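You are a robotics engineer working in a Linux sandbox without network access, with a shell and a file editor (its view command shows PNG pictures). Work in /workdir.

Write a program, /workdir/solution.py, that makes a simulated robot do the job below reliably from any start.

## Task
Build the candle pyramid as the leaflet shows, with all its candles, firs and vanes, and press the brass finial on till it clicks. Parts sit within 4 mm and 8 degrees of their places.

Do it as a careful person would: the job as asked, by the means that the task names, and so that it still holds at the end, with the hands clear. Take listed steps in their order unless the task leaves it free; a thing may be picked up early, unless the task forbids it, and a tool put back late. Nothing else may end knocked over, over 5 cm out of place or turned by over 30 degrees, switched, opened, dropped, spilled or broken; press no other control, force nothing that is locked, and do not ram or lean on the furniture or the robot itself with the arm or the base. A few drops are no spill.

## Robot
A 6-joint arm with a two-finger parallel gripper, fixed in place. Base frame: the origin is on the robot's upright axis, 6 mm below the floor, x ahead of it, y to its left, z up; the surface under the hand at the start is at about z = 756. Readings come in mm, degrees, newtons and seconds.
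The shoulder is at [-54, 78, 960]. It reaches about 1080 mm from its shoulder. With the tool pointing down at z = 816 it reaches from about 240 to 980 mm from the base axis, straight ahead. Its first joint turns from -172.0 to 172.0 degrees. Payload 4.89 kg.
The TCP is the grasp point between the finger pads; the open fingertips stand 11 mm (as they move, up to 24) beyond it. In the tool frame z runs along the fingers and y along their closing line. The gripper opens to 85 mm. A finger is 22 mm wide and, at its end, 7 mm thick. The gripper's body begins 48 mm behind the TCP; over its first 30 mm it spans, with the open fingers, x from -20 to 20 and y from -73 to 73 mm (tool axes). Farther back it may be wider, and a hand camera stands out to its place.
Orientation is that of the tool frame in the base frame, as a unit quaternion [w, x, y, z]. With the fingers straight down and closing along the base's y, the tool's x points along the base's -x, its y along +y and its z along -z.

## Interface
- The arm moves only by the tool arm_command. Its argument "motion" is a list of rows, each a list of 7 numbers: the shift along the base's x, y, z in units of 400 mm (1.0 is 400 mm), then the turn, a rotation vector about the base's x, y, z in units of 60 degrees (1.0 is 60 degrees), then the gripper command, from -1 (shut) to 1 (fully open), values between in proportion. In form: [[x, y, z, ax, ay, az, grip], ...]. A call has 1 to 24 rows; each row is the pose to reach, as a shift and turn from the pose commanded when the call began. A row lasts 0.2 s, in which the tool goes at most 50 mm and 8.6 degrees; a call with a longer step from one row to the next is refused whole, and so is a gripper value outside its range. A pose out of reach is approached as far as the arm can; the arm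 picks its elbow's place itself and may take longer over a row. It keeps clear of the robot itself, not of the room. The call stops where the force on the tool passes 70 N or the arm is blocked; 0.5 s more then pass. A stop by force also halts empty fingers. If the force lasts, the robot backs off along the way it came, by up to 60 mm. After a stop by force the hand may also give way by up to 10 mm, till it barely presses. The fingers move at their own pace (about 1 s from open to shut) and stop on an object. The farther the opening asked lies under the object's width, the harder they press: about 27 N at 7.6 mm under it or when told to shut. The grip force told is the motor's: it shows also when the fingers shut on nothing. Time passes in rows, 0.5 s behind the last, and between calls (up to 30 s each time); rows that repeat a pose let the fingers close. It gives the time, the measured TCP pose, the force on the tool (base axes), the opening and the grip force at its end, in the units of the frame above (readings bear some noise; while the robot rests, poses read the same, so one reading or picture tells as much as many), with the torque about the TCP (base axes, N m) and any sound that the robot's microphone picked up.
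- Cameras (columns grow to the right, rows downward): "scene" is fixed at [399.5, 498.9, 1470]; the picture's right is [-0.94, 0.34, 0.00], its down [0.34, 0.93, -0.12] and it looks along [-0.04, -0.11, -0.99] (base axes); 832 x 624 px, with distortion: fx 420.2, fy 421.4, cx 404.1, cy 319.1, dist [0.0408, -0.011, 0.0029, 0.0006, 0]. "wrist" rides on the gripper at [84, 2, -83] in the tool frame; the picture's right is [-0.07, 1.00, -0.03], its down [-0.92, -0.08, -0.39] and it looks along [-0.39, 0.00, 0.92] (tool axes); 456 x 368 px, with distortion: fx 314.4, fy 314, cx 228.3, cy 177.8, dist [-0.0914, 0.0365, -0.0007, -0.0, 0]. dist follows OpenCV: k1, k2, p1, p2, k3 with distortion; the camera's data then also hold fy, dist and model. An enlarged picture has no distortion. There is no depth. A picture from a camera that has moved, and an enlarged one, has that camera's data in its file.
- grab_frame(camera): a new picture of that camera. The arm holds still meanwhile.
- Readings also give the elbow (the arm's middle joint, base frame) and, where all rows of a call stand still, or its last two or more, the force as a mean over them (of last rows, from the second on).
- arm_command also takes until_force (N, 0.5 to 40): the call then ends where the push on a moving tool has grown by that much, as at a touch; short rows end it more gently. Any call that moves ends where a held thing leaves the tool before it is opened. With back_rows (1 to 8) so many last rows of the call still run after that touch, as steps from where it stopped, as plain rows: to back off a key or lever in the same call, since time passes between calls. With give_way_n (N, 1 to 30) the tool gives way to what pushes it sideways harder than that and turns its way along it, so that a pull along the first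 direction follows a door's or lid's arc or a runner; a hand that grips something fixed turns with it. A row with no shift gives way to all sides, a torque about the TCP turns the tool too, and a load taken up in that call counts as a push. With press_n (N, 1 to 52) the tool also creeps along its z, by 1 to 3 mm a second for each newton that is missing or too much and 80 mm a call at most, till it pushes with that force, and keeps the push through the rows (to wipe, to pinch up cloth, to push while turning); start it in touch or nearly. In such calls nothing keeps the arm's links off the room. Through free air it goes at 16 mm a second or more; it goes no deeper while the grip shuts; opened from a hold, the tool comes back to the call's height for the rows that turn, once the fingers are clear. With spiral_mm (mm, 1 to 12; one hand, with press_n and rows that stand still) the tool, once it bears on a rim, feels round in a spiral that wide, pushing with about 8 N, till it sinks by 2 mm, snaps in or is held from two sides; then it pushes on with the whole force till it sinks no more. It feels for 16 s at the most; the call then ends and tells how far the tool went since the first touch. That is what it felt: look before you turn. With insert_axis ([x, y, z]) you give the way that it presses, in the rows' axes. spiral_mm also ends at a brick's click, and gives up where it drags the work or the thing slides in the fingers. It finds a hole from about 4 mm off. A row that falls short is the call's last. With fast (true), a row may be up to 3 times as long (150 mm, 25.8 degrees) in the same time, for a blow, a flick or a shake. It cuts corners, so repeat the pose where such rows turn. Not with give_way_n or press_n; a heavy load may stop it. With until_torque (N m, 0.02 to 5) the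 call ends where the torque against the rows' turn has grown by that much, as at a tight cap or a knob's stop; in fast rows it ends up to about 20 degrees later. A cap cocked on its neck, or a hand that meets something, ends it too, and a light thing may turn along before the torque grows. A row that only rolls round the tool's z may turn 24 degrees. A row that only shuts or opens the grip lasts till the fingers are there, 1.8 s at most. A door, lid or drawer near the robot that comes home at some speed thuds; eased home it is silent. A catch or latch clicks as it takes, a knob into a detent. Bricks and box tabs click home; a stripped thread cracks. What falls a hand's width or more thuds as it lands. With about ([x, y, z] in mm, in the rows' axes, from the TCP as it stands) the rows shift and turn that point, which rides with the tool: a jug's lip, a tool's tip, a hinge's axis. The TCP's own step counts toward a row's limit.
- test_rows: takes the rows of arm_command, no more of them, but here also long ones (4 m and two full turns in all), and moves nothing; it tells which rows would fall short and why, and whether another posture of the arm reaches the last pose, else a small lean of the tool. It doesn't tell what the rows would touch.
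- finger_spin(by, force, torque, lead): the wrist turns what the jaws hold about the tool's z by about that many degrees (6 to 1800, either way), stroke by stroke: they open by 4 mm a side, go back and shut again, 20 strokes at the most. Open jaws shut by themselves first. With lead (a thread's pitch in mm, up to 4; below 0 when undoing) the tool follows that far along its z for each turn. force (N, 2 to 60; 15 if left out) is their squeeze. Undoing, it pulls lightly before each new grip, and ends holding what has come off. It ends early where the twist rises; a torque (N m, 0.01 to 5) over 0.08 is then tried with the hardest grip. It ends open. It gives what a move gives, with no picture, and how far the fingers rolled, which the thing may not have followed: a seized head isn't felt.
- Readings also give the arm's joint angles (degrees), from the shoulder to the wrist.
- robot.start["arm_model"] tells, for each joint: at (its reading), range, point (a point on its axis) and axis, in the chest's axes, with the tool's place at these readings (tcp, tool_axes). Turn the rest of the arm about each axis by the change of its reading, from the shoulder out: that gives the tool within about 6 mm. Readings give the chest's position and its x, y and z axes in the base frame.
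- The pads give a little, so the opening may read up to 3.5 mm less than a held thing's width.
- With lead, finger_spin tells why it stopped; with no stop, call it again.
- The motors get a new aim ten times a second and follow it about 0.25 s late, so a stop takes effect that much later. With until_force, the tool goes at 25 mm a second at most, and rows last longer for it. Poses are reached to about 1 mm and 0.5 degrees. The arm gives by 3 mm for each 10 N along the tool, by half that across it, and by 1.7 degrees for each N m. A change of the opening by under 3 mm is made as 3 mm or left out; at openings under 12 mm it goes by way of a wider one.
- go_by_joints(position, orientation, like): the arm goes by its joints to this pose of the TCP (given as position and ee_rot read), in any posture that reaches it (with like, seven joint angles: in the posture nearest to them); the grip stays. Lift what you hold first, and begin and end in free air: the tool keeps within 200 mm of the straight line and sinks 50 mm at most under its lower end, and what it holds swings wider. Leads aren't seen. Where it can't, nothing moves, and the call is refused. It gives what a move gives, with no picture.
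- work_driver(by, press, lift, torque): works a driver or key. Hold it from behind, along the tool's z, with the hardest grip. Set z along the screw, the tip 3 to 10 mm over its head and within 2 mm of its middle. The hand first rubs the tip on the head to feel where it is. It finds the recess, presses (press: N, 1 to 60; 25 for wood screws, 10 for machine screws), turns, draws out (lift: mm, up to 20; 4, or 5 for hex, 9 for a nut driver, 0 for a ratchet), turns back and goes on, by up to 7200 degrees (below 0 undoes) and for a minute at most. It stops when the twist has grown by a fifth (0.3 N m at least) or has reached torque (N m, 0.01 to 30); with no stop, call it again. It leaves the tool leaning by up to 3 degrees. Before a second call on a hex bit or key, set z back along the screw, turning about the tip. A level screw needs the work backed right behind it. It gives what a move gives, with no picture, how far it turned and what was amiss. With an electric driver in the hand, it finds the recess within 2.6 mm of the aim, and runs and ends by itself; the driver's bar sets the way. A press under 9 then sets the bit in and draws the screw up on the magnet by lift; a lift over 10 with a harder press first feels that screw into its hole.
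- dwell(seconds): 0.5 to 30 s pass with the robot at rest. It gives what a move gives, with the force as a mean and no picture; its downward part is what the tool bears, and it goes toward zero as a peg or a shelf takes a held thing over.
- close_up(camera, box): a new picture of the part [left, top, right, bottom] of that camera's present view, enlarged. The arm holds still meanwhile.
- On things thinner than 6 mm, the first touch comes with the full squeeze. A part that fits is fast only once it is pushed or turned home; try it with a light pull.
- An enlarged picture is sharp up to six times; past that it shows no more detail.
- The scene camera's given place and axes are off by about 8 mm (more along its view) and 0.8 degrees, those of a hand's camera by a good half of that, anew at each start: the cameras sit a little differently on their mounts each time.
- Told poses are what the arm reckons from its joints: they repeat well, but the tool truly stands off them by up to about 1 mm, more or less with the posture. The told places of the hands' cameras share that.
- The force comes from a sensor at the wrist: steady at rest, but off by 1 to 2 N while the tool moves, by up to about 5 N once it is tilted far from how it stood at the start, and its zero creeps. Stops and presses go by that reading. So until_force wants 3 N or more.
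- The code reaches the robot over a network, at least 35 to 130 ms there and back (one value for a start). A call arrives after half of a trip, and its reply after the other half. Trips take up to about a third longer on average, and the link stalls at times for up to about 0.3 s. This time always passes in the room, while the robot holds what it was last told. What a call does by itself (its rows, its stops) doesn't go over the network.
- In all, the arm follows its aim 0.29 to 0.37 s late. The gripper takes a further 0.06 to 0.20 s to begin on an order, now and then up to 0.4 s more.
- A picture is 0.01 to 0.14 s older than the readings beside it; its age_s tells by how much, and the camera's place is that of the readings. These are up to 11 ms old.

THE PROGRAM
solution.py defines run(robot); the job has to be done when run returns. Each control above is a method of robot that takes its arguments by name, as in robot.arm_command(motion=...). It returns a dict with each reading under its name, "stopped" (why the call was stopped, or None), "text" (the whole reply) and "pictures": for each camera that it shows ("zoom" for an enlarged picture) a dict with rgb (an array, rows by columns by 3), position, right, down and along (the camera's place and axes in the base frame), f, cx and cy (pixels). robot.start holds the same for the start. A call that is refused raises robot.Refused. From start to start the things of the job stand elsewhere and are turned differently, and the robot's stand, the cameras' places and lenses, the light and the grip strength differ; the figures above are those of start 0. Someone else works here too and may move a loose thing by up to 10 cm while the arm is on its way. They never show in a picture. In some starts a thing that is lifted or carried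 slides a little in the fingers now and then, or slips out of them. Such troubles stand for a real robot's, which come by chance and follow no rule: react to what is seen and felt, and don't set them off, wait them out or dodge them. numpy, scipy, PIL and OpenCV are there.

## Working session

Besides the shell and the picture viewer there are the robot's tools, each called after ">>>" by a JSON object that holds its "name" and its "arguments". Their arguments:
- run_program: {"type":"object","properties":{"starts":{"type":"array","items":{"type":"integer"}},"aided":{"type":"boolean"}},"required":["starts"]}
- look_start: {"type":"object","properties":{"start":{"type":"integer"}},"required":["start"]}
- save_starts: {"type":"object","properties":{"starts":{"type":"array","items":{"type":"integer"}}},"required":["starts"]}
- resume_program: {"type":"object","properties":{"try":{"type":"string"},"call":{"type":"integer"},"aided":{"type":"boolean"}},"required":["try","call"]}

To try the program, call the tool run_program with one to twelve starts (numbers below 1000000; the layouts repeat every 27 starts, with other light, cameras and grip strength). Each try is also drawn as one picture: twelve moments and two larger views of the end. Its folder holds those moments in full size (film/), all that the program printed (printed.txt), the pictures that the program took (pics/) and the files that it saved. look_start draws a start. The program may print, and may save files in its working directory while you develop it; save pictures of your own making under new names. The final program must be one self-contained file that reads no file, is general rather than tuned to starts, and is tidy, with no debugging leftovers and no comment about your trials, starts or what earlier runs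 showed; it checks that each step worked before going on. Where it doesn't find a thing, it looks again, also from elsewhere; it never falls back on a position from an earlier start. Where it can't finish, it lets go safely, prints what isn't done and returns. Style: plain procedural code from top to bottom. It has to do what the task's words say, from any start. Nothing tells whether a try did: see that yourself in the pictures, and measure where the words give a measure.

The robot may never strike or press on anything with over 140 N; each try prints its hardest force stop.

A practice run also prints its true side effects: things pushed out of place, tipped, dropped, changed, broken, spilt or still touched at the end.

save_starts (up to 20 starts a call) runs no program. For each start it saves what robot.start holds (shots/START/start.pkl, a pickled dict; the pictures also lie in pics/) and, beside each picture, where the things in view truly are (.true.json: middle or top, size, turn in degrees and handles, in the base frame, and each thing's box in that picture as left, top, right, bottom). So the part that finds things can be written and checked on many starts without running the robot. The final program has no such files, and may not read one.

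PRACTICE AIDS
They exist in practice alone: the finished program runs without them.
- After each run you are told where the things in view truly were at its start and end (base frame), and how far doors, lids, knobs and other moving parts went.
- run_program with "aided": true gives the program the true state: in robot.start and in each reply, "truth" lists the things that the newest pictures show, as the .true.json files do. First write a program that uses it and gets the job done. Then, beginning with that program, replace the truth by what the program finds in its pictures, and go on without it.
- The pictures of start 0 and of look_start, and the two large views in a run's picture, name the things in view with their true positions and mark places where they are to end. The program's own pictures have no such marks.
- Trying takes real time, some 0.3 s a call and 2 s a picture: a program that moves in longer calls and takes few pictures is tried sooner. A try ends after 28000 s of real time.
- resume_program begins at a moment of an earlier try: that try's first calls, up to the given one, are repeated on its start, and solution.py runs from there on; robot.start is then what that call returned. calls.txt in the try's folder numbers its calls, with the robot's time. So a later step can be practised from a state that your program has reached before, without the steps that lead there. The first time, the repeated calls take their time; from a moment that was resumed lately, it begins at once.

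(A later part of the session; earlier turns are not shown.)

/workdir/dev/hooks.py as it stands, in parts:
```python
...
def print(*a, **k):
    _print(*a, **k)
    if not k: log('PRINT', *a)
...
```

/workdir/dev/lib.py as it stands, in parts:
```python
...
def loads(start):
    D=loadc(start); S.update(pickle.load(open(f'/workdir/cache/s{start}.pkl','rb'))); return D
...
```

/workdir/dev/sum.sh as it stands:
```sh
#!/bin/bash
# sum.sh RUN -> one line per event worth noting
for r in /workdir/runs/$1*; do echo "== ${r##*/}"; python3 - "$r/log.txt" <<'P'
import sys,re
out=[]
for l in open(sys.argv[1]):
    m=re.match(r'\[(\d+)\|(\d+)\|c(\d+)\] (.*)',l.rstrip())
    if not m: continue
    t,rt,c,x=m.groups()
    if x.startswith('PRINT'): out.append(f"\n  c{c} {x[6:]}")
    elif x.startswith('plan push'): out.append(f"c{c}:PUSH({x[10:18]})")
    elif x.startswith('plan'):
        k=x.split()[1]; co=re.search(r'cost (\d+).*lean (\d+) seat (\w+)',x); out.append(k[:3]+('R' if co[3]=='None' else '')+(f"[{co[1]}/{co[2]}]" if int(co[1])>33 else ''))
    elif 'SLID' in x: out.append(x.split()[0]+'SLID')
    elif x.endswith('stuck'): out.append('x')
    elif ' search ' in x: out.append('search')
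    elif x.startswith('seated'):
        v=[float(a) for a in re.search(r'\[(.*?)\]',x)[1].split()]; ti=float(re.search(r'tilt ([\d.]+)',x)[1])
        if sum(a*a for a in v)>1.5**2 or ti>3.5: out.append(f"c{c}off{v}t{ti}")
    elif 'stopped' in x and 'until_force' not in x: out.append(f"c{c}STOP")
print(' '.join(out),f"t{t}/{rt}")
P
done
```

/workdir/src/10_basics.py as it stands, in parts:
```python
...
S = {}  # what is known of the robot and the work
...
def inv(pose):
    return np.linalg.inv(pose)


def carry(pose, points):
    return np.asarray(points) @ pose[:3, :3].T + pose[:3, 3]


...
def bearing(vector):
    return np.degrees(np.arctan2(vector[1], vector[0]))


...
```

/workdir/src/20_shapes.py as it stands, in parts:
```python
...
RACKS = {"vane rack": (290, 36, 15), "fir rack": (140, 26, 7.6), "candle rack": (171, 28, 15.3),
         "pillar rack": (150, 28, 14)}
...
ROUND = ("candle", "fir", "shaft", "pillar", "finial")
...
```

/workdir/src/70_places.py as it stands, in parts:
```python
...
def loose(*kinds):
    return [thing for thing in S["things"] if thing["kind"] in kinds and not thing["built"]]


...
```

>>> {"name": "run_program", "arguments": {"starts": [162,165,170,171,174,180,182,187]}}

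```text
start 162: the program ran to its end; ended at 1550 s after 1300 calls; force stops 0; side effects: none; picture: runs/017_start162/film.png
truly, at the start (base frame, mm): red pyramid candle middle [730.0, 247.0, 799.0], turned -13.0 degrees; red pyramid candle middle [740.0, 290.0, 799.0], turned 77.0 degrees; red pyramid candle middle [750.0, 333.0, 799.0], turned 96.0 degrees; red pyramid candle middle [759.0, 376.0, 799.0], turned 151.0 degrees; white turntable middle [416.0, 277.0, 780.0], turned -107.0 degrees; green peg fir middle [723.0, 352.0, 790.0], turned -69.0 degrees; green peg fir middle [778.0, 179.0, 782.0], turned -173.0 degrees; green peg fir middle [890.0, 264.0, 782.0], turned -114.0 degrees; pyramid shaft middle [799.0, 231.0, 831.0], turned 144.0 degrees; turned pillar middle [812.0, 286.0, 825.0], turned -13.0 degrees; turned pillar middle [804.0, 359.0, 825.0], turned -84.0 degrees; pyramid crossbar middle [837.0, 463.0, 770.0], turned 85.0 degrees; vane hub middle [535.0, 257.0, 771.0], turned 120.0 degrees; pyramid vane middle [284.0, 342.0, 777.0], turned 167.0 degrees; pyramid vane middle [295.0, 388.0, 777.0], turned 167.0 degrees; pyramid vane middle [305.0, 434.0, 777.0], turned 167.0 degrees
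truly, at the end (base frame, mm): red pyramid candle middle [461.0, 419.0, 816.0], turned -16.0 degrees; red pyramid candle middle [653.0, 468.0, 816.0], turned 73.0 degrees; red pyramid candle middle [481.0, 508.0, 816.0], turned 134.0 degrees; red pyramid candle middle [634.0, 380.0, 816.0], turned -139.0 degrees; white turntable middle [558.0, 444.0, 800.0], turned -106.0 degrees; green peg fir middle [403.0, 375.0, 790.0], turned 66.0 degrees; green peg fir middle [744.0, 451.0, 790.0], turned -177.0 degrees; green peg fir middle [290.0, 553.0, 790.0], turned -98.0 degrees; pyramid shaft middle [799.0, 231.0, 831.0], turned 144.0 degrees; turned pillar middle [812.0, 287.0, 825.0], turned -13.0 degrees; turned pillar middle [805.0, 359.0, 825.0], turned -84.0 degrees; pyramid crossbar middle [838.0, 463.0, 770.0], turned 85.0 degrees; vane hub middle [536.0, 257.0, 771.0], turned 120.0 degrees; pyramid vane middle [285.0, 342.0, 777.0], turned 167.0 degrees; pyramid vane middle [295.0, 388.0, 777.0], turned 167.0 degrees; pyramid vane middle [305.0, 434.0, 777.0], turned 167.0 degrees
Setback: the fir did not go in.
Setback: the fir did not go in.
Setback: the fir did not go in.
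Setback: the fir did not go in.
Setback: the fingers met something on the way to a fir.
Setback: the fir did not go in.
Setback: the fir did not go in.
Setback: the fir did not go in.
Setback: the fingers met something on the way to a fir.
Setback: the fir did not go in.
Not done: fir, shaft, pillar, crossbar, hub, vane, finial.

start 165: the program ran to its end; ended at 1820 s after 1135 calls; force stops 0; side effects: none; picture: runs/017_start165/film.png
truly, at the start (base frame, mm): red pyramid candle middle [624.0, 475.0, 799.0], turned 81.0 degrees; red pyramid candle middle [627.0, 520.0, 799.0], turned -97.0 degrees; red pyramid candle middle [630.0, 565.0, 799.0], turned 24.0 degrees; red pyramid candle middle [633.0, 611.0, 799.0], turned 18.0 degrees; white turntable middle [286.0, 508.0, 780.0], turned -113.0 degrees; green peg fir middle [603.0, 505.0, 782.0], turned -119.0 degrees; green peg fir middle [527.0, 533.0, 790.0], turned 108.0 degrees; green peg fir middle [591.0, 445.0, 790.0], turned 94.0 degrees; pyramid shaft middle [700.0, 528.0, 832.0], turned -88.0 degrees; turned pillar middle [696.0, 470.0, 826.0], turned 77.0 degrees; turned pillar middle [703.0, 586.0, 826.0], turned -86.0 degrees; pyramid crossbar middle [626.0, 710.0, 769.0], turned 10.0 degrees; vane hub middle [435.0, 472.0, 771.0], turned 17.0 degrees; pyramid vane middle [158.0, 501.0, 777.0], turned 176.0 degrees; pyramid vane middle [162.0, 549.0, 777.0], turned 176.0 degrees; pyramid vane middle [165.0, 597.0, 777.0], turned 176.0 degrees
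truly, at the end (base frame, mm): red pyramid candle middle [329.0, 701.0, 816.0], turned -94.0 degrees; red pyramid candle middle [503.0, 596.0, 816.0], turned 22.0 degrees; red pyramid candle middle [323.0, 609.0, 816.0], turned 32.0 degrees; white turntable middle [417.0, 649.0, 800.0], turned -124.0 degrees; green peg fir middle [398.0, 621.0, 811.0], turned -46.0 degrees; green peg fir middle [450.0, 647.0, 811.0], turned 79.0 degrees; turned pillar middle [351.0, 653.0, 829.0], turned 112.0 degrees; turned pillar middle [482.0, 644.0, 829.0], turned -73.0 degrees; pyramid crossbar middle [417.0, 649.0, 882.0], turned -4.0 degrees; vane hub middle [418.0, 648.0, 917.0], turned 59.0 degrees; pyramid vane middle [450.0, 592.0, 924.0], turned -61.0 degrees; pyramid vane middle [482.0, 648.0, 924.0], turned -1.0 degrees; pyramid vane middle [386.0, 705.0, 924.0], turned 119.0 degrees; pyramid vane middle [384.0, 593.0, 924.0], turned -121.0 degrees; pyramid vane middle [451.0, 704.0, 924.0], turned 59.0 degrees; pyramid vane middle [353.0, 649.0, 924.0], turned 179.0 degrees
Setback: a finial slipped out of the fingers.
Setback: the fingers did not close on the finial as they should.
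Setback: the fingers did not close on the finial as they should.
Setback: a finial slipped out of the fingers.
Setback: the fingers did not close on the finial as they should.
Setback: the fingers did not close on the finial as they should.
Setback: the fingers did not close on the finial as they should.
Setback: a finial is not where it was.
The pyramid is built.

start 170: the program ran to its end; ended at 668 s after 434 calls; force stops 0; side effects: none; picture: runs/017_start170/film.png
truly, at the start (base frame, mm): red pyramid candle middle [731.0, 203.0, 796.0], turned 59.0 degrees; red pyramid candle middle [741.0, 246.0, 796.0], turned -13.0 degrees; red pyramid candle middle [752.0, 289.0, 796.0], turned -84.0 degrees; red pyramid candle middle [781.0, 314.0, 796.0], turned 166.0 degrees; white turntable middle [406.0, 307.0, 777.0], turned 58.0 degrees; green peg fir middle [628.0, 190.0, 787.0], turned 55.0 degrees; green peg fir middle [849.0, 253.0, 787.0], turned -70.0 degrees; green peg fir middle [643.0, 283.0, 787.0], turned -27.0 degrees; pyramid shaft middle [788.0, 233.0, 829.0], turned -151.0 degrees; turned pillar middle [774.0, 202.0, 822.0], turned -168.0 degrees; turned pillar middle [797.0, 291.0, 822.0], turned -26.0 degrees; pyramid crossbar middle [874.0, 439.0, 767.0], turned -156.0 degrees; vane hub middle [520.0, 253.0, 769.0], turned -39.0 degrees; pyramid vane middle [214.0, 261.0, 761.0], turned 143.0 degrees; pyramid vane middle [299.0, 352.0, 775.0], turned 166.0 degrees; pyramid vane middle [310.0, 397.0, 775.0], turned 166.0 degrees
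truly, at the end (base frame, mm): red pyramid candle middle [638.0, 339.0, 813.0], turned 88.0 degrees; red pyramid candle middle [466.0, 381.0, 813.0], turned 78.0 degrees; red pyramid candle middle [488.0, 468.0, 813.0], turned -74.0 degrees; red pyramid candle middle [781.0, 314.0, 796.0], turned 166.0 degrees; white turntable middle [406.0, 307.0, 777.0], turned 58.0 degrees; green peg fir middle [628.0, 190.0, 787.0], turned 55.0 degrees; green peg fir middle [849.0, 253.0, 787.0], turned -70.0 degrees; green peg fir middle [643.0, 283.0, 787.0], turned -27.0 degrees; pyramid shaft middle [788.0, 233.0, 829.0], turned -151.0 degrees; turned pillar middle [774.0, 202.0, 822.0], turned -168.0 degrees; turned pillar middle [797.0, 291.0, 822.0], turned -26.0 degrees; pyramid crossbar middle [874.0, 439.0, 767.0], turned -156.0 degrees; vane hub middle [520.0, 253.0, 769.0], turned -39.0 degrees; pyramid vane middle [214.0, 261.0, 761.0], turned 143.0 degrees; pyramid vane middle [299.0, 352.0, 775.0], turned 166.0 degrees; pyramid vane middle [310.0, 397.0, 775.0], turned 166.0 degrees
Setback: a candle is not where it was.
Setback: a candle is not where it was.
Setback: a candle is not where it was.
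Setback: no candle can be found.
Setback: no candle can be found.
Setback: no candle can be found.
Setback: no candle can be found.
Setback: no candle can be found.
Setback: no candle can be found.
Not done: candle, turntable, fir, shaft, pillar, crossbar, hub, vane, finial.

start 171: the program ran to its end; ended at 1482 s after 798 calls; force stops 0; side effects: none; picture: runs/017_start171/film.png
truly, at the start (base frame, mm): red pyramid candle middle [596.0, 505.0, 789.0], turned 170.0 degrees; red pyramid candle middle [584.0, 571.0, 789.0], turned -113.0 degrees; red pyramid candle middle [575.0, 615.0, 789.0], turned -113.0 degrees; red pyramid candle middle [537.0, 657.0, 789.0], turned -50.0 degrees; white turntable middle [302.0, 470.0, 770.0], turned 151.0 degrees; green peg fir middle [517.0, 452.0, 772.0], turned -146.0 degrees; green peg fir middle [710.0, 481.0, 772.0], turned 25.0 degrees; green peg fir middle [533.0, 523.0, 781.0], turned -149.0 degrees; pyramid shaft middle [664.0, 540.0, 822.0], turned -125.0 degrees; turned pillar middle [652.0, 597.0, 816.0], turned -25.0 degrees; turned pillar middle [615.0, 656.0, 816.0], turned -117.0 degrees; pyramid crossbar middle [644.0, 807.0, 759.0], turned 33.0 degrees; vane hub middle [397.0, 445.0, 761.0], turned -165.0 degrees; pyramid vane middle [89.0, 371.0, 755.0], turned 169.0 degrees; pyramid vane middle [128.0, 476.0, 767.0], turned -169.0 degrees; pyramid vane middle [118.0, 524.0, 767.0], turned -169.0 degrees
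truly, at the end (base frame, mm): red pyramid candle middle [252.0, 759.0, 807.0], turned -173.0 degrees; red pyramid candle middle [75.0, 724.0, 807.0], turned -120.0 degrees; red pyramid candle middle [234.0, 850.0, 807.0], turned -134.0 degrees; red pyramid candle middle [57.0, 814.0, 807.0], turned -43.0 degrees; white turntable middle [154.0, 789.0, 790.0], turned -162.0 degrees; green peg fir middle [449.0, 524.0, 772.0], turned -46.0 degrees; green peg fir middle [301.0, 494.0, 772.0], turned 96.0 degrees; green peg fir middle [375.0, 630.0, 781.0], turned -156.0 degrees; pyramid shaft middle [542.0, 524.0, 753.0], turned -165.0 degrees; turned pillar middle [491.0, 709.0, 816.0], turned -32.0 degrees; turned pillar middle [403.0, 879.0, 762.0], turned -114.0 degrees; pyramid crossbar middle [476.0, 915.0, 759.0], turned 10.0 degrees; vane hub middle [193.0, 681.0, 761.0], turned -170.0 degrees; pyramid vane middle [88.0, 378.0, 752.0], turned 177.0 degrees; pyramid vane middle [-30.0, 570.0, 767.0], turned -167.0 degrees; pyramid vane middle [-41.0, 617.0, 767.0], turned -167.0 degrees
Setback: a fir slipped out of the fingers.
Setback: the fir's seat is not where it was.
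Setback: the fir's seat is not where it was.
Setback: the fir's seat is not where it was.
Setback: the fir's seat is not where it was.
Setback: the fir's seat is not where it was.
Setback: the fir's seat is not where it was.
Setback: the fir's seat is not where it was.
Setback: the fir's seat is not where it was.
Setback: the fir's seat is not where it was.
Not done: fir, shaft, pillar, crossbar, hub, vane, finial.

start 174: the program ran to its end; ended at 1377 s after 1078 calls; force stops 0; side effects: none; picture: runs/017_start174/film.png
truly, at the start (base frame, mm): red pyramid candle middle [552.0, 438.0, 793.0], turned 7.0 degrees; red pyramid candle middle [547.0, 481.0, 793.0], turned -51.0 degrees; red pyramid candle middle [542.0, 525.0, 793.0], turned 100.0 degrees; red pyramid candle middle [560.0, 567.0, 793.0], turned -134.0 degrees; white turntable middle [209.0, 394.0, 774.0], turned -53.0 degrees; green peg fir middle [696.0, 520.0, 777.0], turned -51.0 degrees; green peg fir middle [521.0, 437.0, 784.0], turned 59.0 degrees; green peg fir middle [480.0, 533.0, 785.0], turned 6.0 degrees; pyramid shaft middle [601.0, 447.0, 825.0], turned -117.0 degrees; turned pillar middle [615.0, 501.0, 819.0], turned 44.0 degrees; turned pillar middle [608.0, 556.0, 819.0], turned 159.0 degrees; pyramid crossbar middle [555.0, 689.0, 764.0], turned -94.0 degrees; vane hub middle [366.0, 392.0, 766.0], turned -52.0 degrees; pyramid vane middle [31.0, 334.0, 758.0], turned 160.0 degrees; pyramid vane middle [100.0, 429.0, 772.0], turned -174.0 degrees; pyramid vane middle [95.0, 475.0, 772.0], turned -174.0 degrees
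truly, at the end (base frame, mm): red pyramid candle middle [409.0, 621.0, 810.0], turned 88.0 degrees; red pyramid candle middle [246.0, 513.0, 810.0], turned -107.0 degrees; red pyramid candle middle [419.0, 532.0, 810.0], turned 100.0 degrees; red pyramid candle middle [236.0, 601.0, 810.0], turned -98.0 degrees; white turntable middle [327.0, 567.0, 794.0], turned 6.0 degrees; green peg fir middle [315.0, 537.0, 805.0], turned -49.0 degrees; green peg fir middle [308.0, 593.0, 805.0], turned 76.0 degrees; turned pillar middle [390.0, 574.0, 822.0], turned 44.0 degrees; turned pillar middle [265.0, 560.0, 822.0], turned 173.0 degrees; pyramid crossbar middle [328.0, 567.0, 874.0], turned -174.0 degrees; vane hub middle [327.0, 567.0, 907.0], turned -48.0 degrees; pyramid vane middle [388.0, 580.0, 914.0], turned 12.0 degrees; pyramid vane middle [265.0, 555.0, 914.0], turned -168.0 degrees; pyramid vane middle [346.0, 627.0, 914.0], turned 72.0 degrees; pyramid vane middle [308.0, 508.0, 914.0], turned -108.0 degrees; pyramid vane middle [285.0, 614.0, 914.0], turned 132.0 degrees
Setback: the vane did not go in.
The pyramid is built.

start 180: the program ran to its end; ended at 1917 s after 1171 calls; force stops 0; side effects: none; picture: runs/017_start180/film.png
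truly, at the start (base frame, mm): red pyramid candle middle [800.0, 217.0, 787.0], turned 4.0 degrees; red pyramid candle middle [833.0, 278.0, 787.0], turned -178.0 degrees; red pyramid candle middle [845.0, 324.0, 787.0], turned 74.0 degrees; red pyramid candle middle [838.0, 386.0, 787.0], turned 180.0 degrees; white turntable middle [489.0, 322.0, 767.0], turned 61.0 degrees; green peg fir middle [681.0, 203.0, 769.0], turned -68.0 degrees; green peg fir middle [643.0, 324.0, 777.0], turned -44.0 degrees; green peg fir middle [690.0, 275.0, 777.0], turned 130.0 degrees; pyramid shaft middle [932.0, 351.0, 821.0], turned 25.0 degrees; turned pillar middle [908.0, 272.0, 815.0], turned -15.0 degrees; turned pillar middle [893.0, 214.0, 815.0], turned -100.0 degrees; pyramid crossbar middle [971.0, 443.0, 756.0], turned 100.0 degrees; vane hub middle [607.0, 272.0, 758.0], turned 160.0 degrees; pyramid vane middle [352.0, 349.0, 764.0], turned 166.0 degrees; pyramid vane middle [365.0, 398.0, 764.0], turned 165.0 degrees; pyramid vane middle [377.0, 446.0, 764.0], turned 165.0 degrees
truly, at the end (base frame, mm): red pyramid candle middle [724.0, 379.0, 805.0], turned 16.0 degrees; red pyramid candle middle [543.0, 425.0, 806.0], turned 176.0 degrees; red pyramid candle middle [567.0, 518.0, 805.0], turned 57.0 degrees; red pyramid candle middle [748.0, 471.0, 806.0], turned -164.0 degrees; white turntable middle [646.0, 448.0, 788.0], turned 106.0 degrees; green peg fir middle [679.0, 439.0, 799.0], turned -113.0 degrees; green peg fir middle [621.0, 423.0, 799.0], turned -30.0 degrees; green peg fir middle [636.0, 482.0, 799.0], turned 172.0 degrees; pyramid shaft middle [645.0, 449.0, 858.0], turned 41.0 degrees; turned pillar middle [711.0, 431.0, 818.0],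 turned 17.0 degrees; turned pillar middle [580.0, 466.0, 818.0], turned -92.0 degrees; pyramid crossbar middle [646.0, 448.0, 874.0], turned -15.0 degrees; vane hub middle [645.0, 449.0, 909.0], turned 170.0 degrees; pyramid vane middle [712.0, 438.0, 917.0], turned -10.0 degrees; pyramid vane middle [602.0, 397.0, 917.0], turned -130.0 degrees; pyramid vane middle [622.0, 512.0, 917.0], turned 110.0 degrees
Setback: a finial is not where it was.
Setback: the finial can't be taken where it is.
Setback: the finial can't be taken where it is.
Setback: the finial can't be taken where it is.
Setback: the finial can't be taken where it is.
Setback: the finial can't be taken where it is.
Setback: a finial is not where it was.
Setback: the finial did not stay where it was put.
Setback: a finial slipped out of the fingers.
The pyramid is built.

start 182: the program ran to its end; ended at 1752 s after 1553 calls; force stops 0; side effects: none; picture: runs/017_start182/film.png
truly, at the start (base frame, mm): red pyramid candle middle [687.0, 270.0, 793.0], turned 98.0 degrees; red pyramid candle middle [667.0, 312.0, 793.0], turned 1.0 degrees; red pyramid candle middle [704.0, 355.0, 793.0], turned 170.0 degrees; red pyramid candle middle [708.0, 420.0, 793.0], turned -150.0 degrees; white turntable middle [411.0, 333.0, 775.0], turned 37.0 degrees; green peg fir middle [763.0, 195.0, 777.0], turned -9.0 degrees; green peg fir middle [579.0, 234.0, 777.0], turned 32.0 degrees; green peg fir middle [557.0, 343.0, 785.0], turned -162.0 degrees; pyramid shaft middle [748.0, 311.0, 826.0], turned 125.0 degrees; turned pillar middle [731.0, 246.0, 819.0], turned 141.0 degrees; turned pillar middle [777.0, 365.0, 819.0], turned 1.0 degrees; pyramid crossbar middle [816.0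, 502.0, 765.0], turned -153.0 degrees; vane hub middle [477.0, 258.0, 765.0], turned -44.0 degrees; pyramid vane middle [148.0, 333.0, 757.0], turned 117.0 degrees; pyramid vane middle [254.0, 398.0, 772.0], turned 169.0 degrees; pyramid vane middle [263.0, 444.0, 772.0], turned 169.0 degrees
truly, at the end (base frame, mm): red pyramid candle middle [419.0, 435.0, 810.0], turned 145.0 degrees; red pyramid candle middle [436.0, 522.0, 810.0], turned 40.0 degrees; red pyramid candle middle [590.0, 400.0, 810.0], turned -160.0 degrees; white turntable middle [513.0, 462.0, 794.0], turned 24.0 degrees; green peg fir middle [380.0, 336.0, 785.0], turned 30.0 degrees; green peg fir middle [366.0, 492.0, 785.0], turned -20.0 degrees; pyramid shaft middle [748.0, 311.0, 826.0], turned 125.0 degrees; turned pillar middle [731.0, 246.0, 819.0], turned 141.0 degrees; turned pillar middle [778.0, 366.0, 819.0], turned 1.0 degrees; vane hub middle [477.0, 258.0, 765.0], turned -45.0 degrees; pyramid vane middle [148.0, 333.0, 757.0], turned 117.0 degrees; pyramid vane middle [254.0, 398.0, 772.0], turned 169.0 degrees; pyramid vane middle [263.0, 444.0, 772.0], turned 169.0 degrees; pyramid vane middle [272.0, 489.0, 772.0], turned 169.0 degrees; pyramid vane middle [281.0, 535.0, 772.0], turned 169.0 degrees; pyramid vane middle [296.0, 716.0, 757.0], turned -119.0 degrees
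Setback: the fir did not go in.
Setback: the fir did not go in.
Setback: the fir did not go in.
Setback: the fir did not go in.
Setback: the fir did not go in.
Setback: the fir did not go in.
Setback: the fir did not go in.
Setback: the fir did not go in.
Setback: the fir did not go in.
Setback: the fir did not go in.
Not done: fir, shaft, pillar, crossbar, hub, vane, finial.

start 187: the program ran to its end; ended at 1838 s after 1073 calls; force stops 0; side effects: none; picture: runs/017_start187/film.png
truly, at the start (base frame, mm): red pyramid candle middle [686.0, 518.0, 794.0], turned 123.0 degrees; red pyramid candle middle [687.0, 562.0, 794.0], turned -87.0 degrees; red pyramid candle middle [688.0, 607.0, 794.0], turned 144.0 degrees; red pyramid candle middle [690.0, 651.0, 794.0], turned 82.0 degrees; white turntable middle [344.0, 522.0, 775.0], turned -63.0 degrees; green peg fir middle [659.0, 589.0, 785.0], turned -149.0 degrees; green peg fir middle [616.0, 451.0, 778.0], turned 174.0 degrees; green peg fir middle [598.0, 572.0, 785.0], turned 17.0 degrees; pyramid shaft middle [780.0, 612.0, 827.0], turned -164.0 degrees; turned pillar middle [758.0, 573.0, 820.0], turned -129.0 degrees; turned pillar middle [757.0, 516.0, 820.0], turned -160.0 degrees; pyramid crossbar middle [768.0, 725.0, 765.0], turned -61.0 degrees; vane hub middle [533.0, 520.0, 767.0], turned -161.0 degrees; pyramid vane middle [227.0, 527.0, 773.0], turned 178.0 degrees; pyramid vane middle [229.0, 574.0, 773.0], turned 178.0 degrees; pyramid vane middle [230.0, 622.0, 773.0], turned 178.0 degrees
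truly, at the end (base frame, mm): red pyramid candle middle [565.0, 632.0, 811.0], turned 117.0 degrees; red pyramid candle middle [388.0, 637.0, 811.0], turned -77.0 degrees; red pyramid candle middle [568.0, 722.0, 811.0], turned 146.0 degrees; red pyramid candle middle [390.0, 728.0, 811.0], turned 89.0 degrees; white turntable middle [477.0, 680.0, 795.0], turned -121.0 degrees; green peg fir middle [462.0, 709.0, 806.0], turned -28.0 degrees; green peg fir middle [460.0, 652.0, 806.0], turned -166.0 degrees; pyramid crossbar middle [477.0, 680.0, 877.0], turned -2.0 degrees; vane hub middle [478.0, 680.0, 911.0], turned -122.0 degrees; pyramid vane middle [415.0, 682.0, 918.0], turned 178.0 degrees; pyramid vane middle [448.0, 736.0, 918.0], turned 118.0 degrees; pyramid vane middle [512.0, 734.0, 917.0], turned 58.0 degrees; pyramid vane middle [445.0, 626.0, 918.0], turned -122.0 degrees; pyramid vane middle [508.0, 624.0, 917.0], turned -62.0 degrees; pyramid vane middle [542.0, 678.0, 917.0], turned -2.0 degrees; brass finial middle [852.0, 558.0, 760.0], turned -60.0 degrees
Setback: the fingers did not close on the finial as they should.
Setback: the fingers did not close on the finial as they should.
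Setback: the fingers did not close on the finial as they should.
Setback: the fingers did not close on the finial as they should.
Setback: the fingers did not close on the finial as they should.
Setback: the fingers did not close on the finial as they should.
Setback: the fingers did not close on the finial as they should.
Setback: the finial can't be taken where it is.
Setback: the finial can't be taken where it is.
Setback: the finial can't be taken where it is.
Setback: the finial can't be taken where it is.
Setback: the finial can't be taken where it is.
Setback: the finial can't be taken where it is.
Setback: the finial can't be taken where it is.
Not done: finial.
```

```bash
cd /workdir; dev/sum.sh 017 | sed -E 's/( x){4,}/ x…/g; s/Setback: //' | cut -c1-260 | awk '!(/seat is not where/ && n++>1)'
```

```text
== 017_start162
can can can can tur fir x… 
  c382 the fir did not go in. fir x… 
  c508 the fir did not go in. fir x… 
  c633 the fir did not go in. fir x… 
  c758 the fir did not go in. fir 
  c777 the fingers met something on the way to a fir. fir x… 
  c899 the fir did not go in. fir x… 
  c1025 the fir did not go in. fir x… 
  c1150 the fir did not go in. fir 
  c1168 the fingers met something on the way to a fir. fir x… 
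  c1292 the fir did not go in. 
  c1300 Not done: fir, shaft, pillar, crossbar, hub, vane, finial. t1550/2492
== 017_start165
can can can can tur fir[46/18] fir x fir sha pil pil finR[50/26] c557STOP 
  c557 a finial slipped out of the fingers. search finR[43/1] c581STOP 
  c581 the fingers did not close on the finial as they should. finR[49/21] 
  c595 the fingers did not close on the finial as they should. cro finR[47/21] c670STOP 
  c670 a finial slipped out of the fingers. search finR[46/17] 
  c694 the fingers did not close on the finial as they should. finR[51/14] 
  c708 the fingers did not close on the finial as they should. hub finR[47/17] 
  c764 the fingers did not close on the finial as they should. c766STOP finR[49/19] 
  c775 a finial is not where it was. search finR van van van van van van finR[42/50] fin 
  c1135 The pyramid is built. t1820/2554
== 017_start170
can can can can 
  c178 a candle is not where it was. search can 
  c200 a candle is not where it was. search can 
  c222 a candle is not where it was. search 
  c265 no candle can be found. 
  c298 no candle can be found. 
  c331 no candle can be found. 
  c364 no candle can be found. 
  c397 no candle can be found. 
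  c430 no candle can be found. 
  c434 Not done: candle, turntable, fir, shaft, pillar, crossbar, hub, vane, finial. t668/733
== 017_start171
can can can can tur fir c278STOP 
  c278 a fir slipped out of the fingers. search search search search fir 
  c369 the fir's seat is not where it was. search fir 
  c426 the fir's seat is not where it was. search fir 
  c798 Not done: fir, shaft, pillar, crossbar, hub, vane, finial. t1482/2878
== 017_start174
can can can can tur fir c303off[-1.75, 0.37, -0.09]t0.2 fir fir sha pil x pil finR[39/49] cro hub van[45/38] x… 
  c741 the vane did not go in. van van van van van vanR van[41/36] c1028off[-0.2, 1.91, 0.97]t3.9 fin c1070off[0.45, 0.24, 1.48]t0.8 
  c1078 The pyramid is built. t1376/1969
== 017_start180
can can can can #23SLID tur fir fir fir sha pil pil finR finR[42/50] #76SLID finR 
  c555 a finial is not where it was. search c573:PUSH(crossbar) cro #91SLID 
  c653 the finial can't be taken where it is. 
  c661 the finial can't be taken where it is. 
  c669 the finial can't be taken where it is. hub 
  c720 the finial can't be taken where it is. 
  c728 the finial can't be taken where it is. 
  c736 a finial is not where it was. search van #111SLID van #119SLID c836off[-0.25, -0.03, 1.01]t3.8 van #126SLID van c925off[-0.24, 0.21, 0.99]t3.6 van c967off[-0.06, 0.15, 0.95]t3.7 van c1010off[-0.33, 1.2, 1.21]t3.6 finR finR[39/50] 
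  c1060 the finial did not stay where it was put. search finR[41/50] fin c1114STOP 
  c1114 a finial slipped out of the fingers. search fin 
  c1171 The pyramid is built. t1917/3199
== 017_start182
can can can can tur fir x… 
  c383 the fir did not go in. fir x… 
  c513 the fir did not go in. fir x… 
  c640 the fir did not go in. fir x… 
  c767 the fir did not go in. fir x… 
  c894 the fir did not go in. fir x… 
  c1027 the fir did not go in. fir x… 
  c1154 the fir did not go in. fir x… 
  c1289 the fir did not go in. fir x… 
  c1415 the fir did not go in. fir x… 
  c1545 the fir did not go in. 
  c1553 Not done: fir, shaft, pillar, crossbar, hub, vane, finial. t1752/2635
== 017_start187
can can can #20SLID can tur fir fir fir sha pil pil finR[35/14] 
  c525 the fingers did not close on the finial as they should. finR[35/11] 
  c539 the fingers did not close on the finial as they should. finR[38/14] 
  c553 the fingers did not close on the finial as they should. c562:PUSH(crossbar) c578:PUSH(crossbar) cro finR[36/13] 
  c659 the fingers did not close on the finial as they should. finR[39/17] c673STOP 
  c673 the fingers did not close on the finial as they should. finR[40/23] 
  c687 the fingers did not close on the finial as they should. hub finR[42/30] 
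  c743 the fingers did not close on the finial as they should. c751:PUSH(finial f) 
  c767 the finial can't be taken where it is. van van van van van van c1022off[-0.23, 0.19, 0.99]t4.0 
  c1029 the finial can't be taken where it is. 
  c1037 the finial can't be taken where it is. 
  c1045 the finial can't be taken where it is. 
  c1053 the finial can't be taken where it is. 
  c1061 the finial can't be taken where it is. 
  c1069 the finial can't be taken where it is. 
  c1073 Not done: finial. t1838/2623
```

```bash
cd /workdir; for s in 162 182; do grep -E "fit turntable|seated turn" runs/017_start$s/log.txt | head -7 | cut -c1-150; grep stuck runs/017_start$s/log.txt | head -1; done; awk '/===== fir/{f=1} f' runs/017_start171/log.txt | head -42 | cut -c1-170 | sed -E 's/ T \[[^]]*\]//'
```

```text
[330|507|c229] #29 fit turntable 2 d[0.26 0.04 0.62] r[ 0.1 -0.1  2.4] s0.81 m0.81 n103 tilt0.2 z0.6
[334|510|c232] #30 fit turntable 1 d[ 0.07  0.04 -0.03] r[-0. -0. -0.] s0.80 m0.80 n51 tilt0.2 z0.6
[372|558|c263] #34 fit turntable 2 d[ 0.27  0.1  -0.21] r[0.1 0.1 7.9] s0.83 m0.83 n103 tilt0.2 z21.1
[372|558|c263] seated turntable [ 0.09 -0.01 -0.04] tilt 0.2 yaw 8.0
[405|586|c282] #38 fit turntable 2 d[-0.23 -0.07 -0.05] r[-0.   0.1 -0.2] s0.78 m0.78 n96 tilt0.2 z21.0
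[544|809|c407] #60 fit turntable 2 d[1.   0.2  0.22] r[-0. -0. -1.] s0.80 m0.80 n95 tilt0.1 z21.3
[681|1032|c533] #81 fit turntable 2 d[ 0.05 -0.34 -0.4 ] r[ 0.  -0.1  0.2] s0.75 m0.75 n98 tilt0.1 z20.8
[414|599|c291] #40 stuck
[312|399|c228] #28 fit turntable 2 d[-0.06 -0.05 -0.1 ] r[ 0.6 -1.   0.5] s0.77 m0.77 n103 tilt0.3 z-0.1
[316|402|c231] #29 fit turntable 1 d[-0.06  0.02 -0.01] r[-0.  0.  0.] s0.82 m0.82 n51 tilt0.3 z-0.1
[356|462|c266] #33 fit turntable 2 d[ 0.19 -0.13  0.35] r[ 0.1  0.  -0. ] s0.72 m0.72 n103 tilt0.2 z21.2
[356|462|c266] seated turntable [-0.34  0.07  0.43] tilt 0.2 yaw 0.1
[388|490|c285] #40 fit turntable 2 d[ 0.06  0.18 -0.47] r[ 0.  -0.1 -1.2] s0.70 m0.70 n98 tilt0.3 z20.7
[520|710|c408] #61 fit turntable 2 d[0.54 0.09 0.03] r[-0.1  0.1 -1.3] s0.62 m0.62 n99 tilt0.2 z20.7
[658|907|c538] #83 fit turntable 2 d[ 0.38 -0.15  0.23] r[ 0.  -0.   2.9] s0.73 m0.73 n98 tilt0.2 z20.9
[396|503|c294] #42 stuck
[326|510|c258] ===== fir
[334|517|c264] #32 fit fir 2 d[0.2  3.05 0.14] r[-0.4  1.9 -0.1] s0.66 m0.82 n119 tilt0.6 z0.8
[334|517|c264] plan fir [ 158. -104.   27.] cost 10 w 22.1 lean 1 seat 1 tip [ 0.  0. 10.]
[338|520|c267] #33 fit fir 1 d[-0.06 -0.22 -0.  ] r[ 0.  0. -0.] s0.70 m0.88 n59 tilt0.6 z0.8
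[341|521|c268]   mv {'until_force': 6} [532.5 527.2 803.3] e [-0.   0.2 -0.3] F [-0.4 -0.4  1. ] w 27.6  
[343|522|c269]   mv {'until_force': 5} [532.8 527.1 787.6] e [0.3 0.1 0. ] F [-0.6 -0.3  0.9] w 27.6  
[347|533|c273] #34 hold d[0.11 0.37 0.2 ] r[ 1.5 -0.2 -0.7] s0.75 g0.01 | slid d[-0.51  0.32  0.89] r[1.7 0.2 0.1] s0.78 g0.06 
[351|554|c277] #35 fit turntable 2 d[ 0.58 -0.04  0.14] r[ 0.  -0.1 -4.7] s0.04 m0.03 n100 tilt0.2 z20.6
[354|577|c278]   mv  [389.1 704.8 957.9] e [-13.4  -7.8 -20.1] F [-0.5 -0.9  0.9] w 11.6 stopped in row 12: the held thing left the tool; the comman
[354|577|c278] PRINT Setback: a fir slipped out of the fingers.
[357|584|c280] ===== fir
[371|595|c290] #36 search fir [(array([ 322., -183.,   18.]), np.float64(0.7)), (array([ 128., -173.,   18.]), np.float64(0.63)), (array([23., 33., 29.]), np.float64(0.44
[410|693|c293] #37 fit pillar 1 d[-0.67  0.26  0.06] r[-0.3  0.1 -0. ] s0.03 m0.03 n50 tilt0.3 z-0.3
[413|696|c297] #38 fit pillar 2 d[-2.67  2.6   0.55] r[  7.2 -17.4   4.8] s0.02 m0.03 n97 tilt19.0 z3.7
[413|696|c297] #39 fit shaft 1 d[-0.33  0.51 -0.  ] r[-0.2  0.5  0. ] s0.03 m0.03 n48 tilt0.5 z-0.0
[417|700|c301] #40 fit shaft 2 d[ 5.6  -6.07 -0.84] r[-7.3 -4.4 10. ] s0.05 m0.05 n98 tilt8.5 z-0.1
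[417|700|c301] #41 fit finial 1 d[ 0.64 -0.21 -0.05] r[ 0.  -0.   0.1] s0.00 m0.00 n37 tilt90.8 z13.0
[423|704|c305] #42 fit finial 2 d[ 0.38  7.07 -4.83] r[   6.3  -22.1 -174. ] s0.02 m0.00 n100 tilt79.5 z4.5
[438|716|c315] #43 search pillar [(array([263.,   7.,  62.]), np.float64(0.62)), (array([152.,  83.,  62.]), np.float64(0.69))]
[451|729|c325] #44 search shaft [(array([ 166., -108.,   -0.]), np.float64(0.52))]
[467|741|c335] #45 search finial []
[479|749|c340] #46 fit fir 2 d[ 0.5  -0.4  -0.07] r[ 0.3  0.7 -0.6] s0.65 m0.82 n119 tilt0.1 z-8.4
[479|750|c340] plan fir [ 323. -184.   18.] cost 11 w 22.1 lean 0 seat 1 tip [-0.  0. 10.]
[491|757|c344] #47 fit fir 1 d[-0.5  -0.02 -0.  ] r[-0.  0.  0.] s0.74 m0.92 n59 tilt0.1 z-8.4
[494|758|c345]   mv {'until_force': 6} [709.  482.1 795. ] e [-0.3  0.3  0.3] F [ 0.1 -0.3  1. ] w 28.8  
[496|760|c346]   mv {'until_force': 5} [709.6 481.9 778.4] e [ 0.3  0.1 -0.3] F [-0.1 -0.6  1. ] w 28.8  
[500|764|c350] #48 hold d[-0.23 -0.2  -0.27] r[-0.1  0.1  0.1] s0.74 g0.02 | slid d[-0.69 -0.24  0.12] r[0.  0.1 0. ] s0.76 g0.07 
[512|775|c355] #49 fit turntable 2 d[-0.01 -0.95  0.25] r[-0.1 -0.   4.7] s0.03 m0.03 n105 tilt0.1 z20.7
[524|789|c364] #50 fit base 4 d[ 109.04 -109.72   -0.24] r[-0.  0.  2.] s0.16 m0.16 n200 tilt0.0 z17.1
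[524|789|c364] #51 fit base 4 d[  -5.71 -136.92   -0.16] r[-0.  0.  2.] s0.16 m0.16 n200 tilt0.0 z17.2
[524|789|c364] #52 fit base 4 d[  84.3  -109.11    0.01] r[-0.   0.   5.8] s0.09 m0.09 n200 tilt0.0 z17.4
[524|790|c365] #53 hold d[0.1  0.17 0.15] r[ 0.3 -0.1  0. ] s0.72 g0.05 | slid d[0.02 0.18 0.27] r[ 0.2 -0.   0. ] s0.73 g0.08 
[530|796|c369] #54 fit turntable 2 d[ 0.26 -0.07  0.05] r[ 0.  -0.   4.9] s0.04 m0.03 n100 tilt0.2 z20.5
[530|796|c369] PRINT Setback: the fir's seat is not where it was.
[538|803|c372]   mv {'until_force': 4} [219.2 523.2 782.7] e [ 0.3 -0.2 -0.1] F [ 0.1 -0.3  1. ] w 22.0  
[540|805|c373]   mv {'until_force': 4} [219.3 523.1 779. ] e [ 0.4 -0.3 26. ] F [-0.4 -0.3  1.2] w 22.0 stopped in row 5: the force on the tool chan
[545|808|c376] ===== fir
[579|939|c378] #55 fit hub 1 d[ 0.2   0.24 -0.09] r[ 0.1 -0.1  0.1] s0.03 m0.03 n55 tilt0.3 z-0.2
[584|943|c382] #56 fit hub 2 d[-2.02 -6.62  3.05] r[ 9.1 -1.2 -8.7] s0.03 m0.03 n109 tilt8.9 z3.1
[599|955|c392] #57 search hub []
[611|963|c397] #58 fit fir 2 d[ 0.21 -0.19  0.5 ] r[-0.1 -0.4  0.6] s0.71 m0.89 n119 tilt0.0 z-8.1
[611|964|c397] plan fir [ 128. -174.   19.] cost 11 w 22.1 lean 0 seat 1 tip [ 0.  0. 10.]
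```

```bash
cd /workdir; ls runs/017_start171 runs/017_start171/film | head -30; sed -n 270,281p runs/017_start171/calls.txt | cut -c1-200; python3 dev/v.py 017_start171 4 330 33r 34:0r 35r 36r
```

```text
runs/017_start171:
calls.txt
d
film
film.png
log.txt
pics
printed.txt
solution.py
st

runs/017_start171/film:
00_0s.png
01_37s.png
02_115s.png
03_165s.png
04_231s.png
05_315s.png
06_505s.png
07_743s.png
08_918s.png
09_1073s.png
10_1331s.png
11_1482s.png
270 345.1 s arm_command
271 345.1 s close_up
272 347.0 s arm_command
273 347.0 s close_up
274 349.9 s arm_command
275 349.9 s close_up
276 351.4 s arm_command
277 351.4 s close_up
278 354.4 s arm_command
279 355.4 s arm_command
280 356.9 s arm_command
281 359.3 s arm_command
```

View /workdir/dev/a.png

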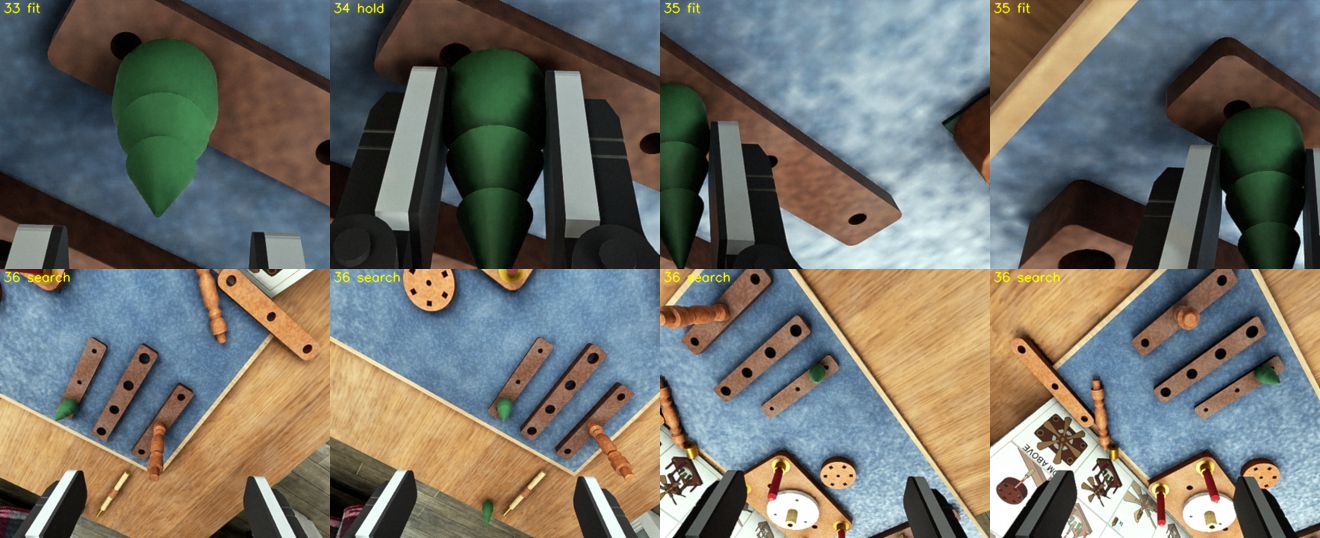

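View /workdir/runs/017_start171/film.png

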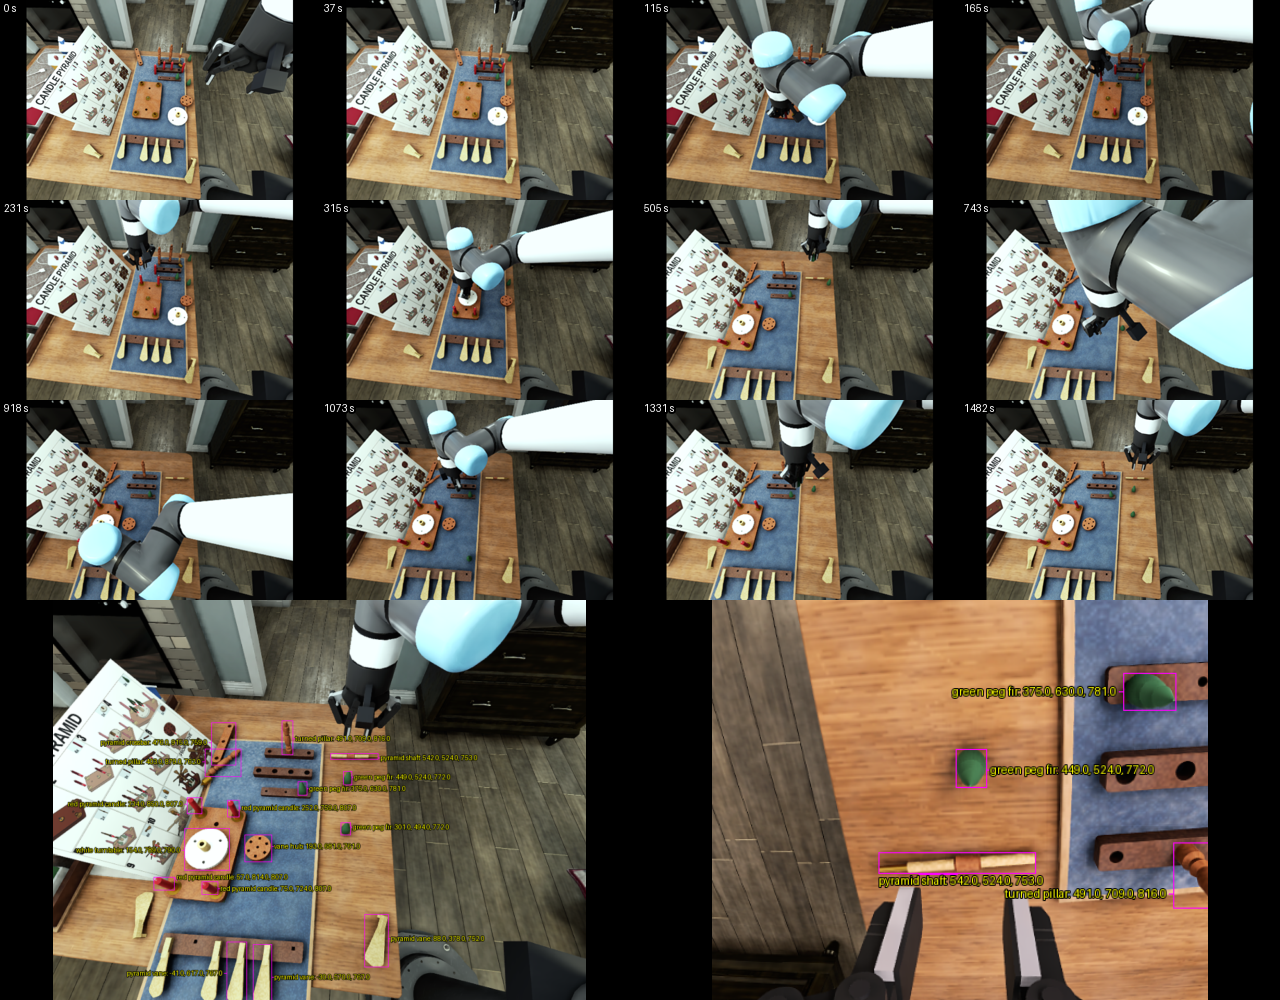

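```bash
cd /workdir; cat > /tmp/p2.py <<'E'
exec(open('/workdir/dev/lib.py').read())
R={k:[] for k in RACKS}; rows=[]
for s in range(108,135):
  loads(s); sc=S['scale']; rk={k:loose(k)[0] for k in RACKS if loose(k)}
  for k,r in rk.items():
    p=inv(S['ground'])@r['pose']; R[k].append([*p[:2,3]/sc,bearing(p[:3,0])])
  msg=''
  for t in loose(*ROUND):
    if abs(t['pose'][2,2])<.9: continue
    foot=min(carry(t['pose'],[0*Z,2*t['shape']['middle']]),key=lambda e:e[2])
    for k,r in rk.items():
      q=carry(inv(r['pose']),foot)/sc; L,W,H=RACKS[k]; rad={'candle':7,'fir':3,'shaft':5,'pillar':5.5,'finial':9}[t['kind']]
      if abs(q[0])<L/2+rad-.5 and abs(q[1])<W/2+rad-.5: msg+=f" {t['kind'][:3]}{'' if k[:3]==t['kind'][:3] or t['kind']=='shaft' and k[0]=='p' else '@'+k[:3]}({q[0]:.0f},{q[1]:.0f}{',z%.0f'%q[2] if abs(q[2])>2.5 else ''})"
  print(s%27,msg)
for k in R: print(k,len(R[k]),np.median(R[k],0),np.std(R[k],0))
E
OMP_NUM_THREADS=1 python3 /tmp/p2.py
```

```text
0  can(24,1) can(-23,0) can(70,0) can(-70,1) sha(-60,0) pil(0,-0)
1  sha(-60,0) pil(0,0) can(24,1) can(71,0) can(-70,1)
2  can(24,1) can(-23,0) pil(0,0) pil(-60,0)
3  can(24,1) can(-23,1) can(71,1) can(-70,1) pil(-60,0) sha(0,1) pil(60,0)
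4  can(71,1) can(24,1) can(-23,1) pil(60,0) pil(-0,0)
5  can(24,1) can(-70,1) can(-23,0) pil(-60,0) pil(0,0)
6  can(-23,1) can(24,1) pil(60,0) pil(0,0) sha(-60,0)
7  pil(0,0)
8  can(-23,1) can(-71,1) can(24,0)
9  can(23,0) can(-24,0) sha(-60,0) pil(-0,0) fir(-46,-3)
10  can(24,1) can(-23,1) can(71,0) can(-70,1) pil(-60,0) pil(-0,0)
11  can(71,0) can(-70,1) can(24,0) pil(-60,0)
12  can(-23,0) can(24,0) can(-70,0) pil(60,0) pil(-0,-0) fir(55,-0)
13  can(-70,1) can(71,1) can(-23,1) pil(60,-0)
14  can(71,0) can(-23,0) can(-70,0) pil(-60,0) pil(0,0)
15  can(-23,0) can(71,0) pil(60,0) pil(0,0)
16  sha(-79,14) can(-70,1) can(24,0) pil(0,1) can(-23,0) can(71,0) pil(60,1)
17  can(-23,1) pil(60,0) pil(-0,0) fir(55,10,z8)
18  can(-91,16) can(24,0) can(-23,0) pil(1,0) pil(-60,0)
19  can(-70,0) can(71,0) can(24,0) pil(60,0)
20  can(-71,1) can(24,1) pil(60,1)
21  can(-23,1) can(71,-0) pil(-0,0) pil(60,-0)
22  pil(0,0) pil(60,0)
23  can(71,1) can(-23,0) can(24,1) can(-70,1) pil(0,0) pil(60,0)
24  can(-23,0) can(24,0) can(-70,0) pil(0,0) sha(60,0)
25  can(71,0) can(24,1) can(-70,1) can(-23,1) pil(0,-0) pil(-60,0)
26  can(71,0) can(-23,0) pil(0,0) pil(60,0)
vane rack 27 [-221.1     0.29   90.  ] [0.85 0.95 0.04]
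fir rack 27 [160.06 -64.71  90.02] [0.81 0.98 0.04]
candle rack 27 [225.07 -49.23  90.01] [0.8  0.96 0.04]
pillar rack 27 [300.1  -59.75  90.01] [0.84 1.   0.03]
```

```bash
cd /workdir; grep -E "#|PRINT" runs/017_start170/log.txt | sed -n 17,27p | cut -c1-150; grep -E "finial|PRINT" runs/017_start187/log.txt | sed -n 1,12p | cut -c1-150; python3 dev/v.py 017_start162 4 330 29:0 34:0 38:0 017_start182 33:0
```

```text
[225|317|c148] #17 hold d[-0.16  0.11 -0.22] r[ 0.  -0.   0.4] s0.71 g0.07 | slid d[-1.42  0.08  1.06] r[ 0.   0.6 -0. ] s0.77 g0.23 
[249|366|c169] #18 fit candle 2 d[-0.12 -0.14 -0.22] r[0.2 0.2 0. ] s0.82 m0.82 n101 tilt0.1 z17.6
[259|374|c175] #19 fit candle 2 d[-0.11  0.04  0.35] r[-0.2 -0.1 -1.2] s0.84 m0.84 n104 tilt0.1 z-0.1
[263|378|c178] #20 fit candle 1 d[0. 0. 0.] r[0. 0. 0.] s0.00 m0.00 n0 tilt0.1 z-0.1
[263|378|c178] PRINT Setback: a candle is not where it was.
[281|391|c190] #21 search candle [(array([234.,   7.,  38.]), np.float64(0.68))]
[294|399|c197] #22 fit candle 2 d[-0.28  0.04 -0.  ] r[-0.3 -0.2 -2. ] s0.87 m0.87 n104 tilt0.1 z0.0
[299|403|c200] #23 fit candle 1 d[0. 0. 0.] r[0. 0. 0.] s0.00 m0.00 n0 tilt0.1 z0.0
[299|403|c200] PRINT Setback: a candle is not where it was.
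[316|419|c212] #24 search candle [(array([234.,   7.,  38.]), np.float64(0.68))]
[333|429|c219] #25 fit candle 2 d[-0.06  0.09 -0.33] r[-0.1 -0.2 -1.5] s0.87 m0.87 n104 tilt0.1 z-0.1
[147|220|c95] #9 fit finial 1 d[ 1.07 -1.28  0.21] r[-0.  -0.1 -0.1] s0.17 m0.05 n24 tilt85.5 z2.2
[151|224|c99] #10 fit finial 2 d[ 1.05  4.15 -2.93] r[0.1 4.7 1.9] s0.60 m0.77 n104 tilt90.0 z0.3
[663|887|c513] ===== finial
[676|900|c519] #73 fit finial 2 d[-0.04 -0.84  1.03] r[ 3.9 -1.6  0.3] s0.65 m0.82 n103 tilt89.8 z1.3
[676|904|c519] plan finial [361. -59.   1.] cost 35 w 26.5 lean 14 seat None tip [-4.1 -1.9 13.3]
[683|909|c522] #74 fit finial 1 d[-0.02  0.3  -0.  ] r[ 0.  0. -0.] s0.70 m1.00 n53 tilt89.8 z1.3
[689|913|c525] PRINT Setback: the fingers did not close on the finial as they should.
[692|915|c527] ===== finial
[701|930|c533] #75 fit finial 2 d[ 0.73 -2.01 -0.58] r[-7.6  2.2  4.3] s0.56 m0.70 n103 tilt89.7 z0.7
[701|937|c533] plan finial [362. -61.   1.] cost 35 w 26.5 lean 11 seat None tip [-3.9 -2.2 13.3]
[709|941|c536] #76 fit finial 1 d[-0.26  0.08 -0.01] r[-0.  -0.   0.1] s0.70 m1.06 n53 tilt89.7 z0.7
[716|946|c539] PRINT Setback: the fingers did not close on the finial as they should.
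```

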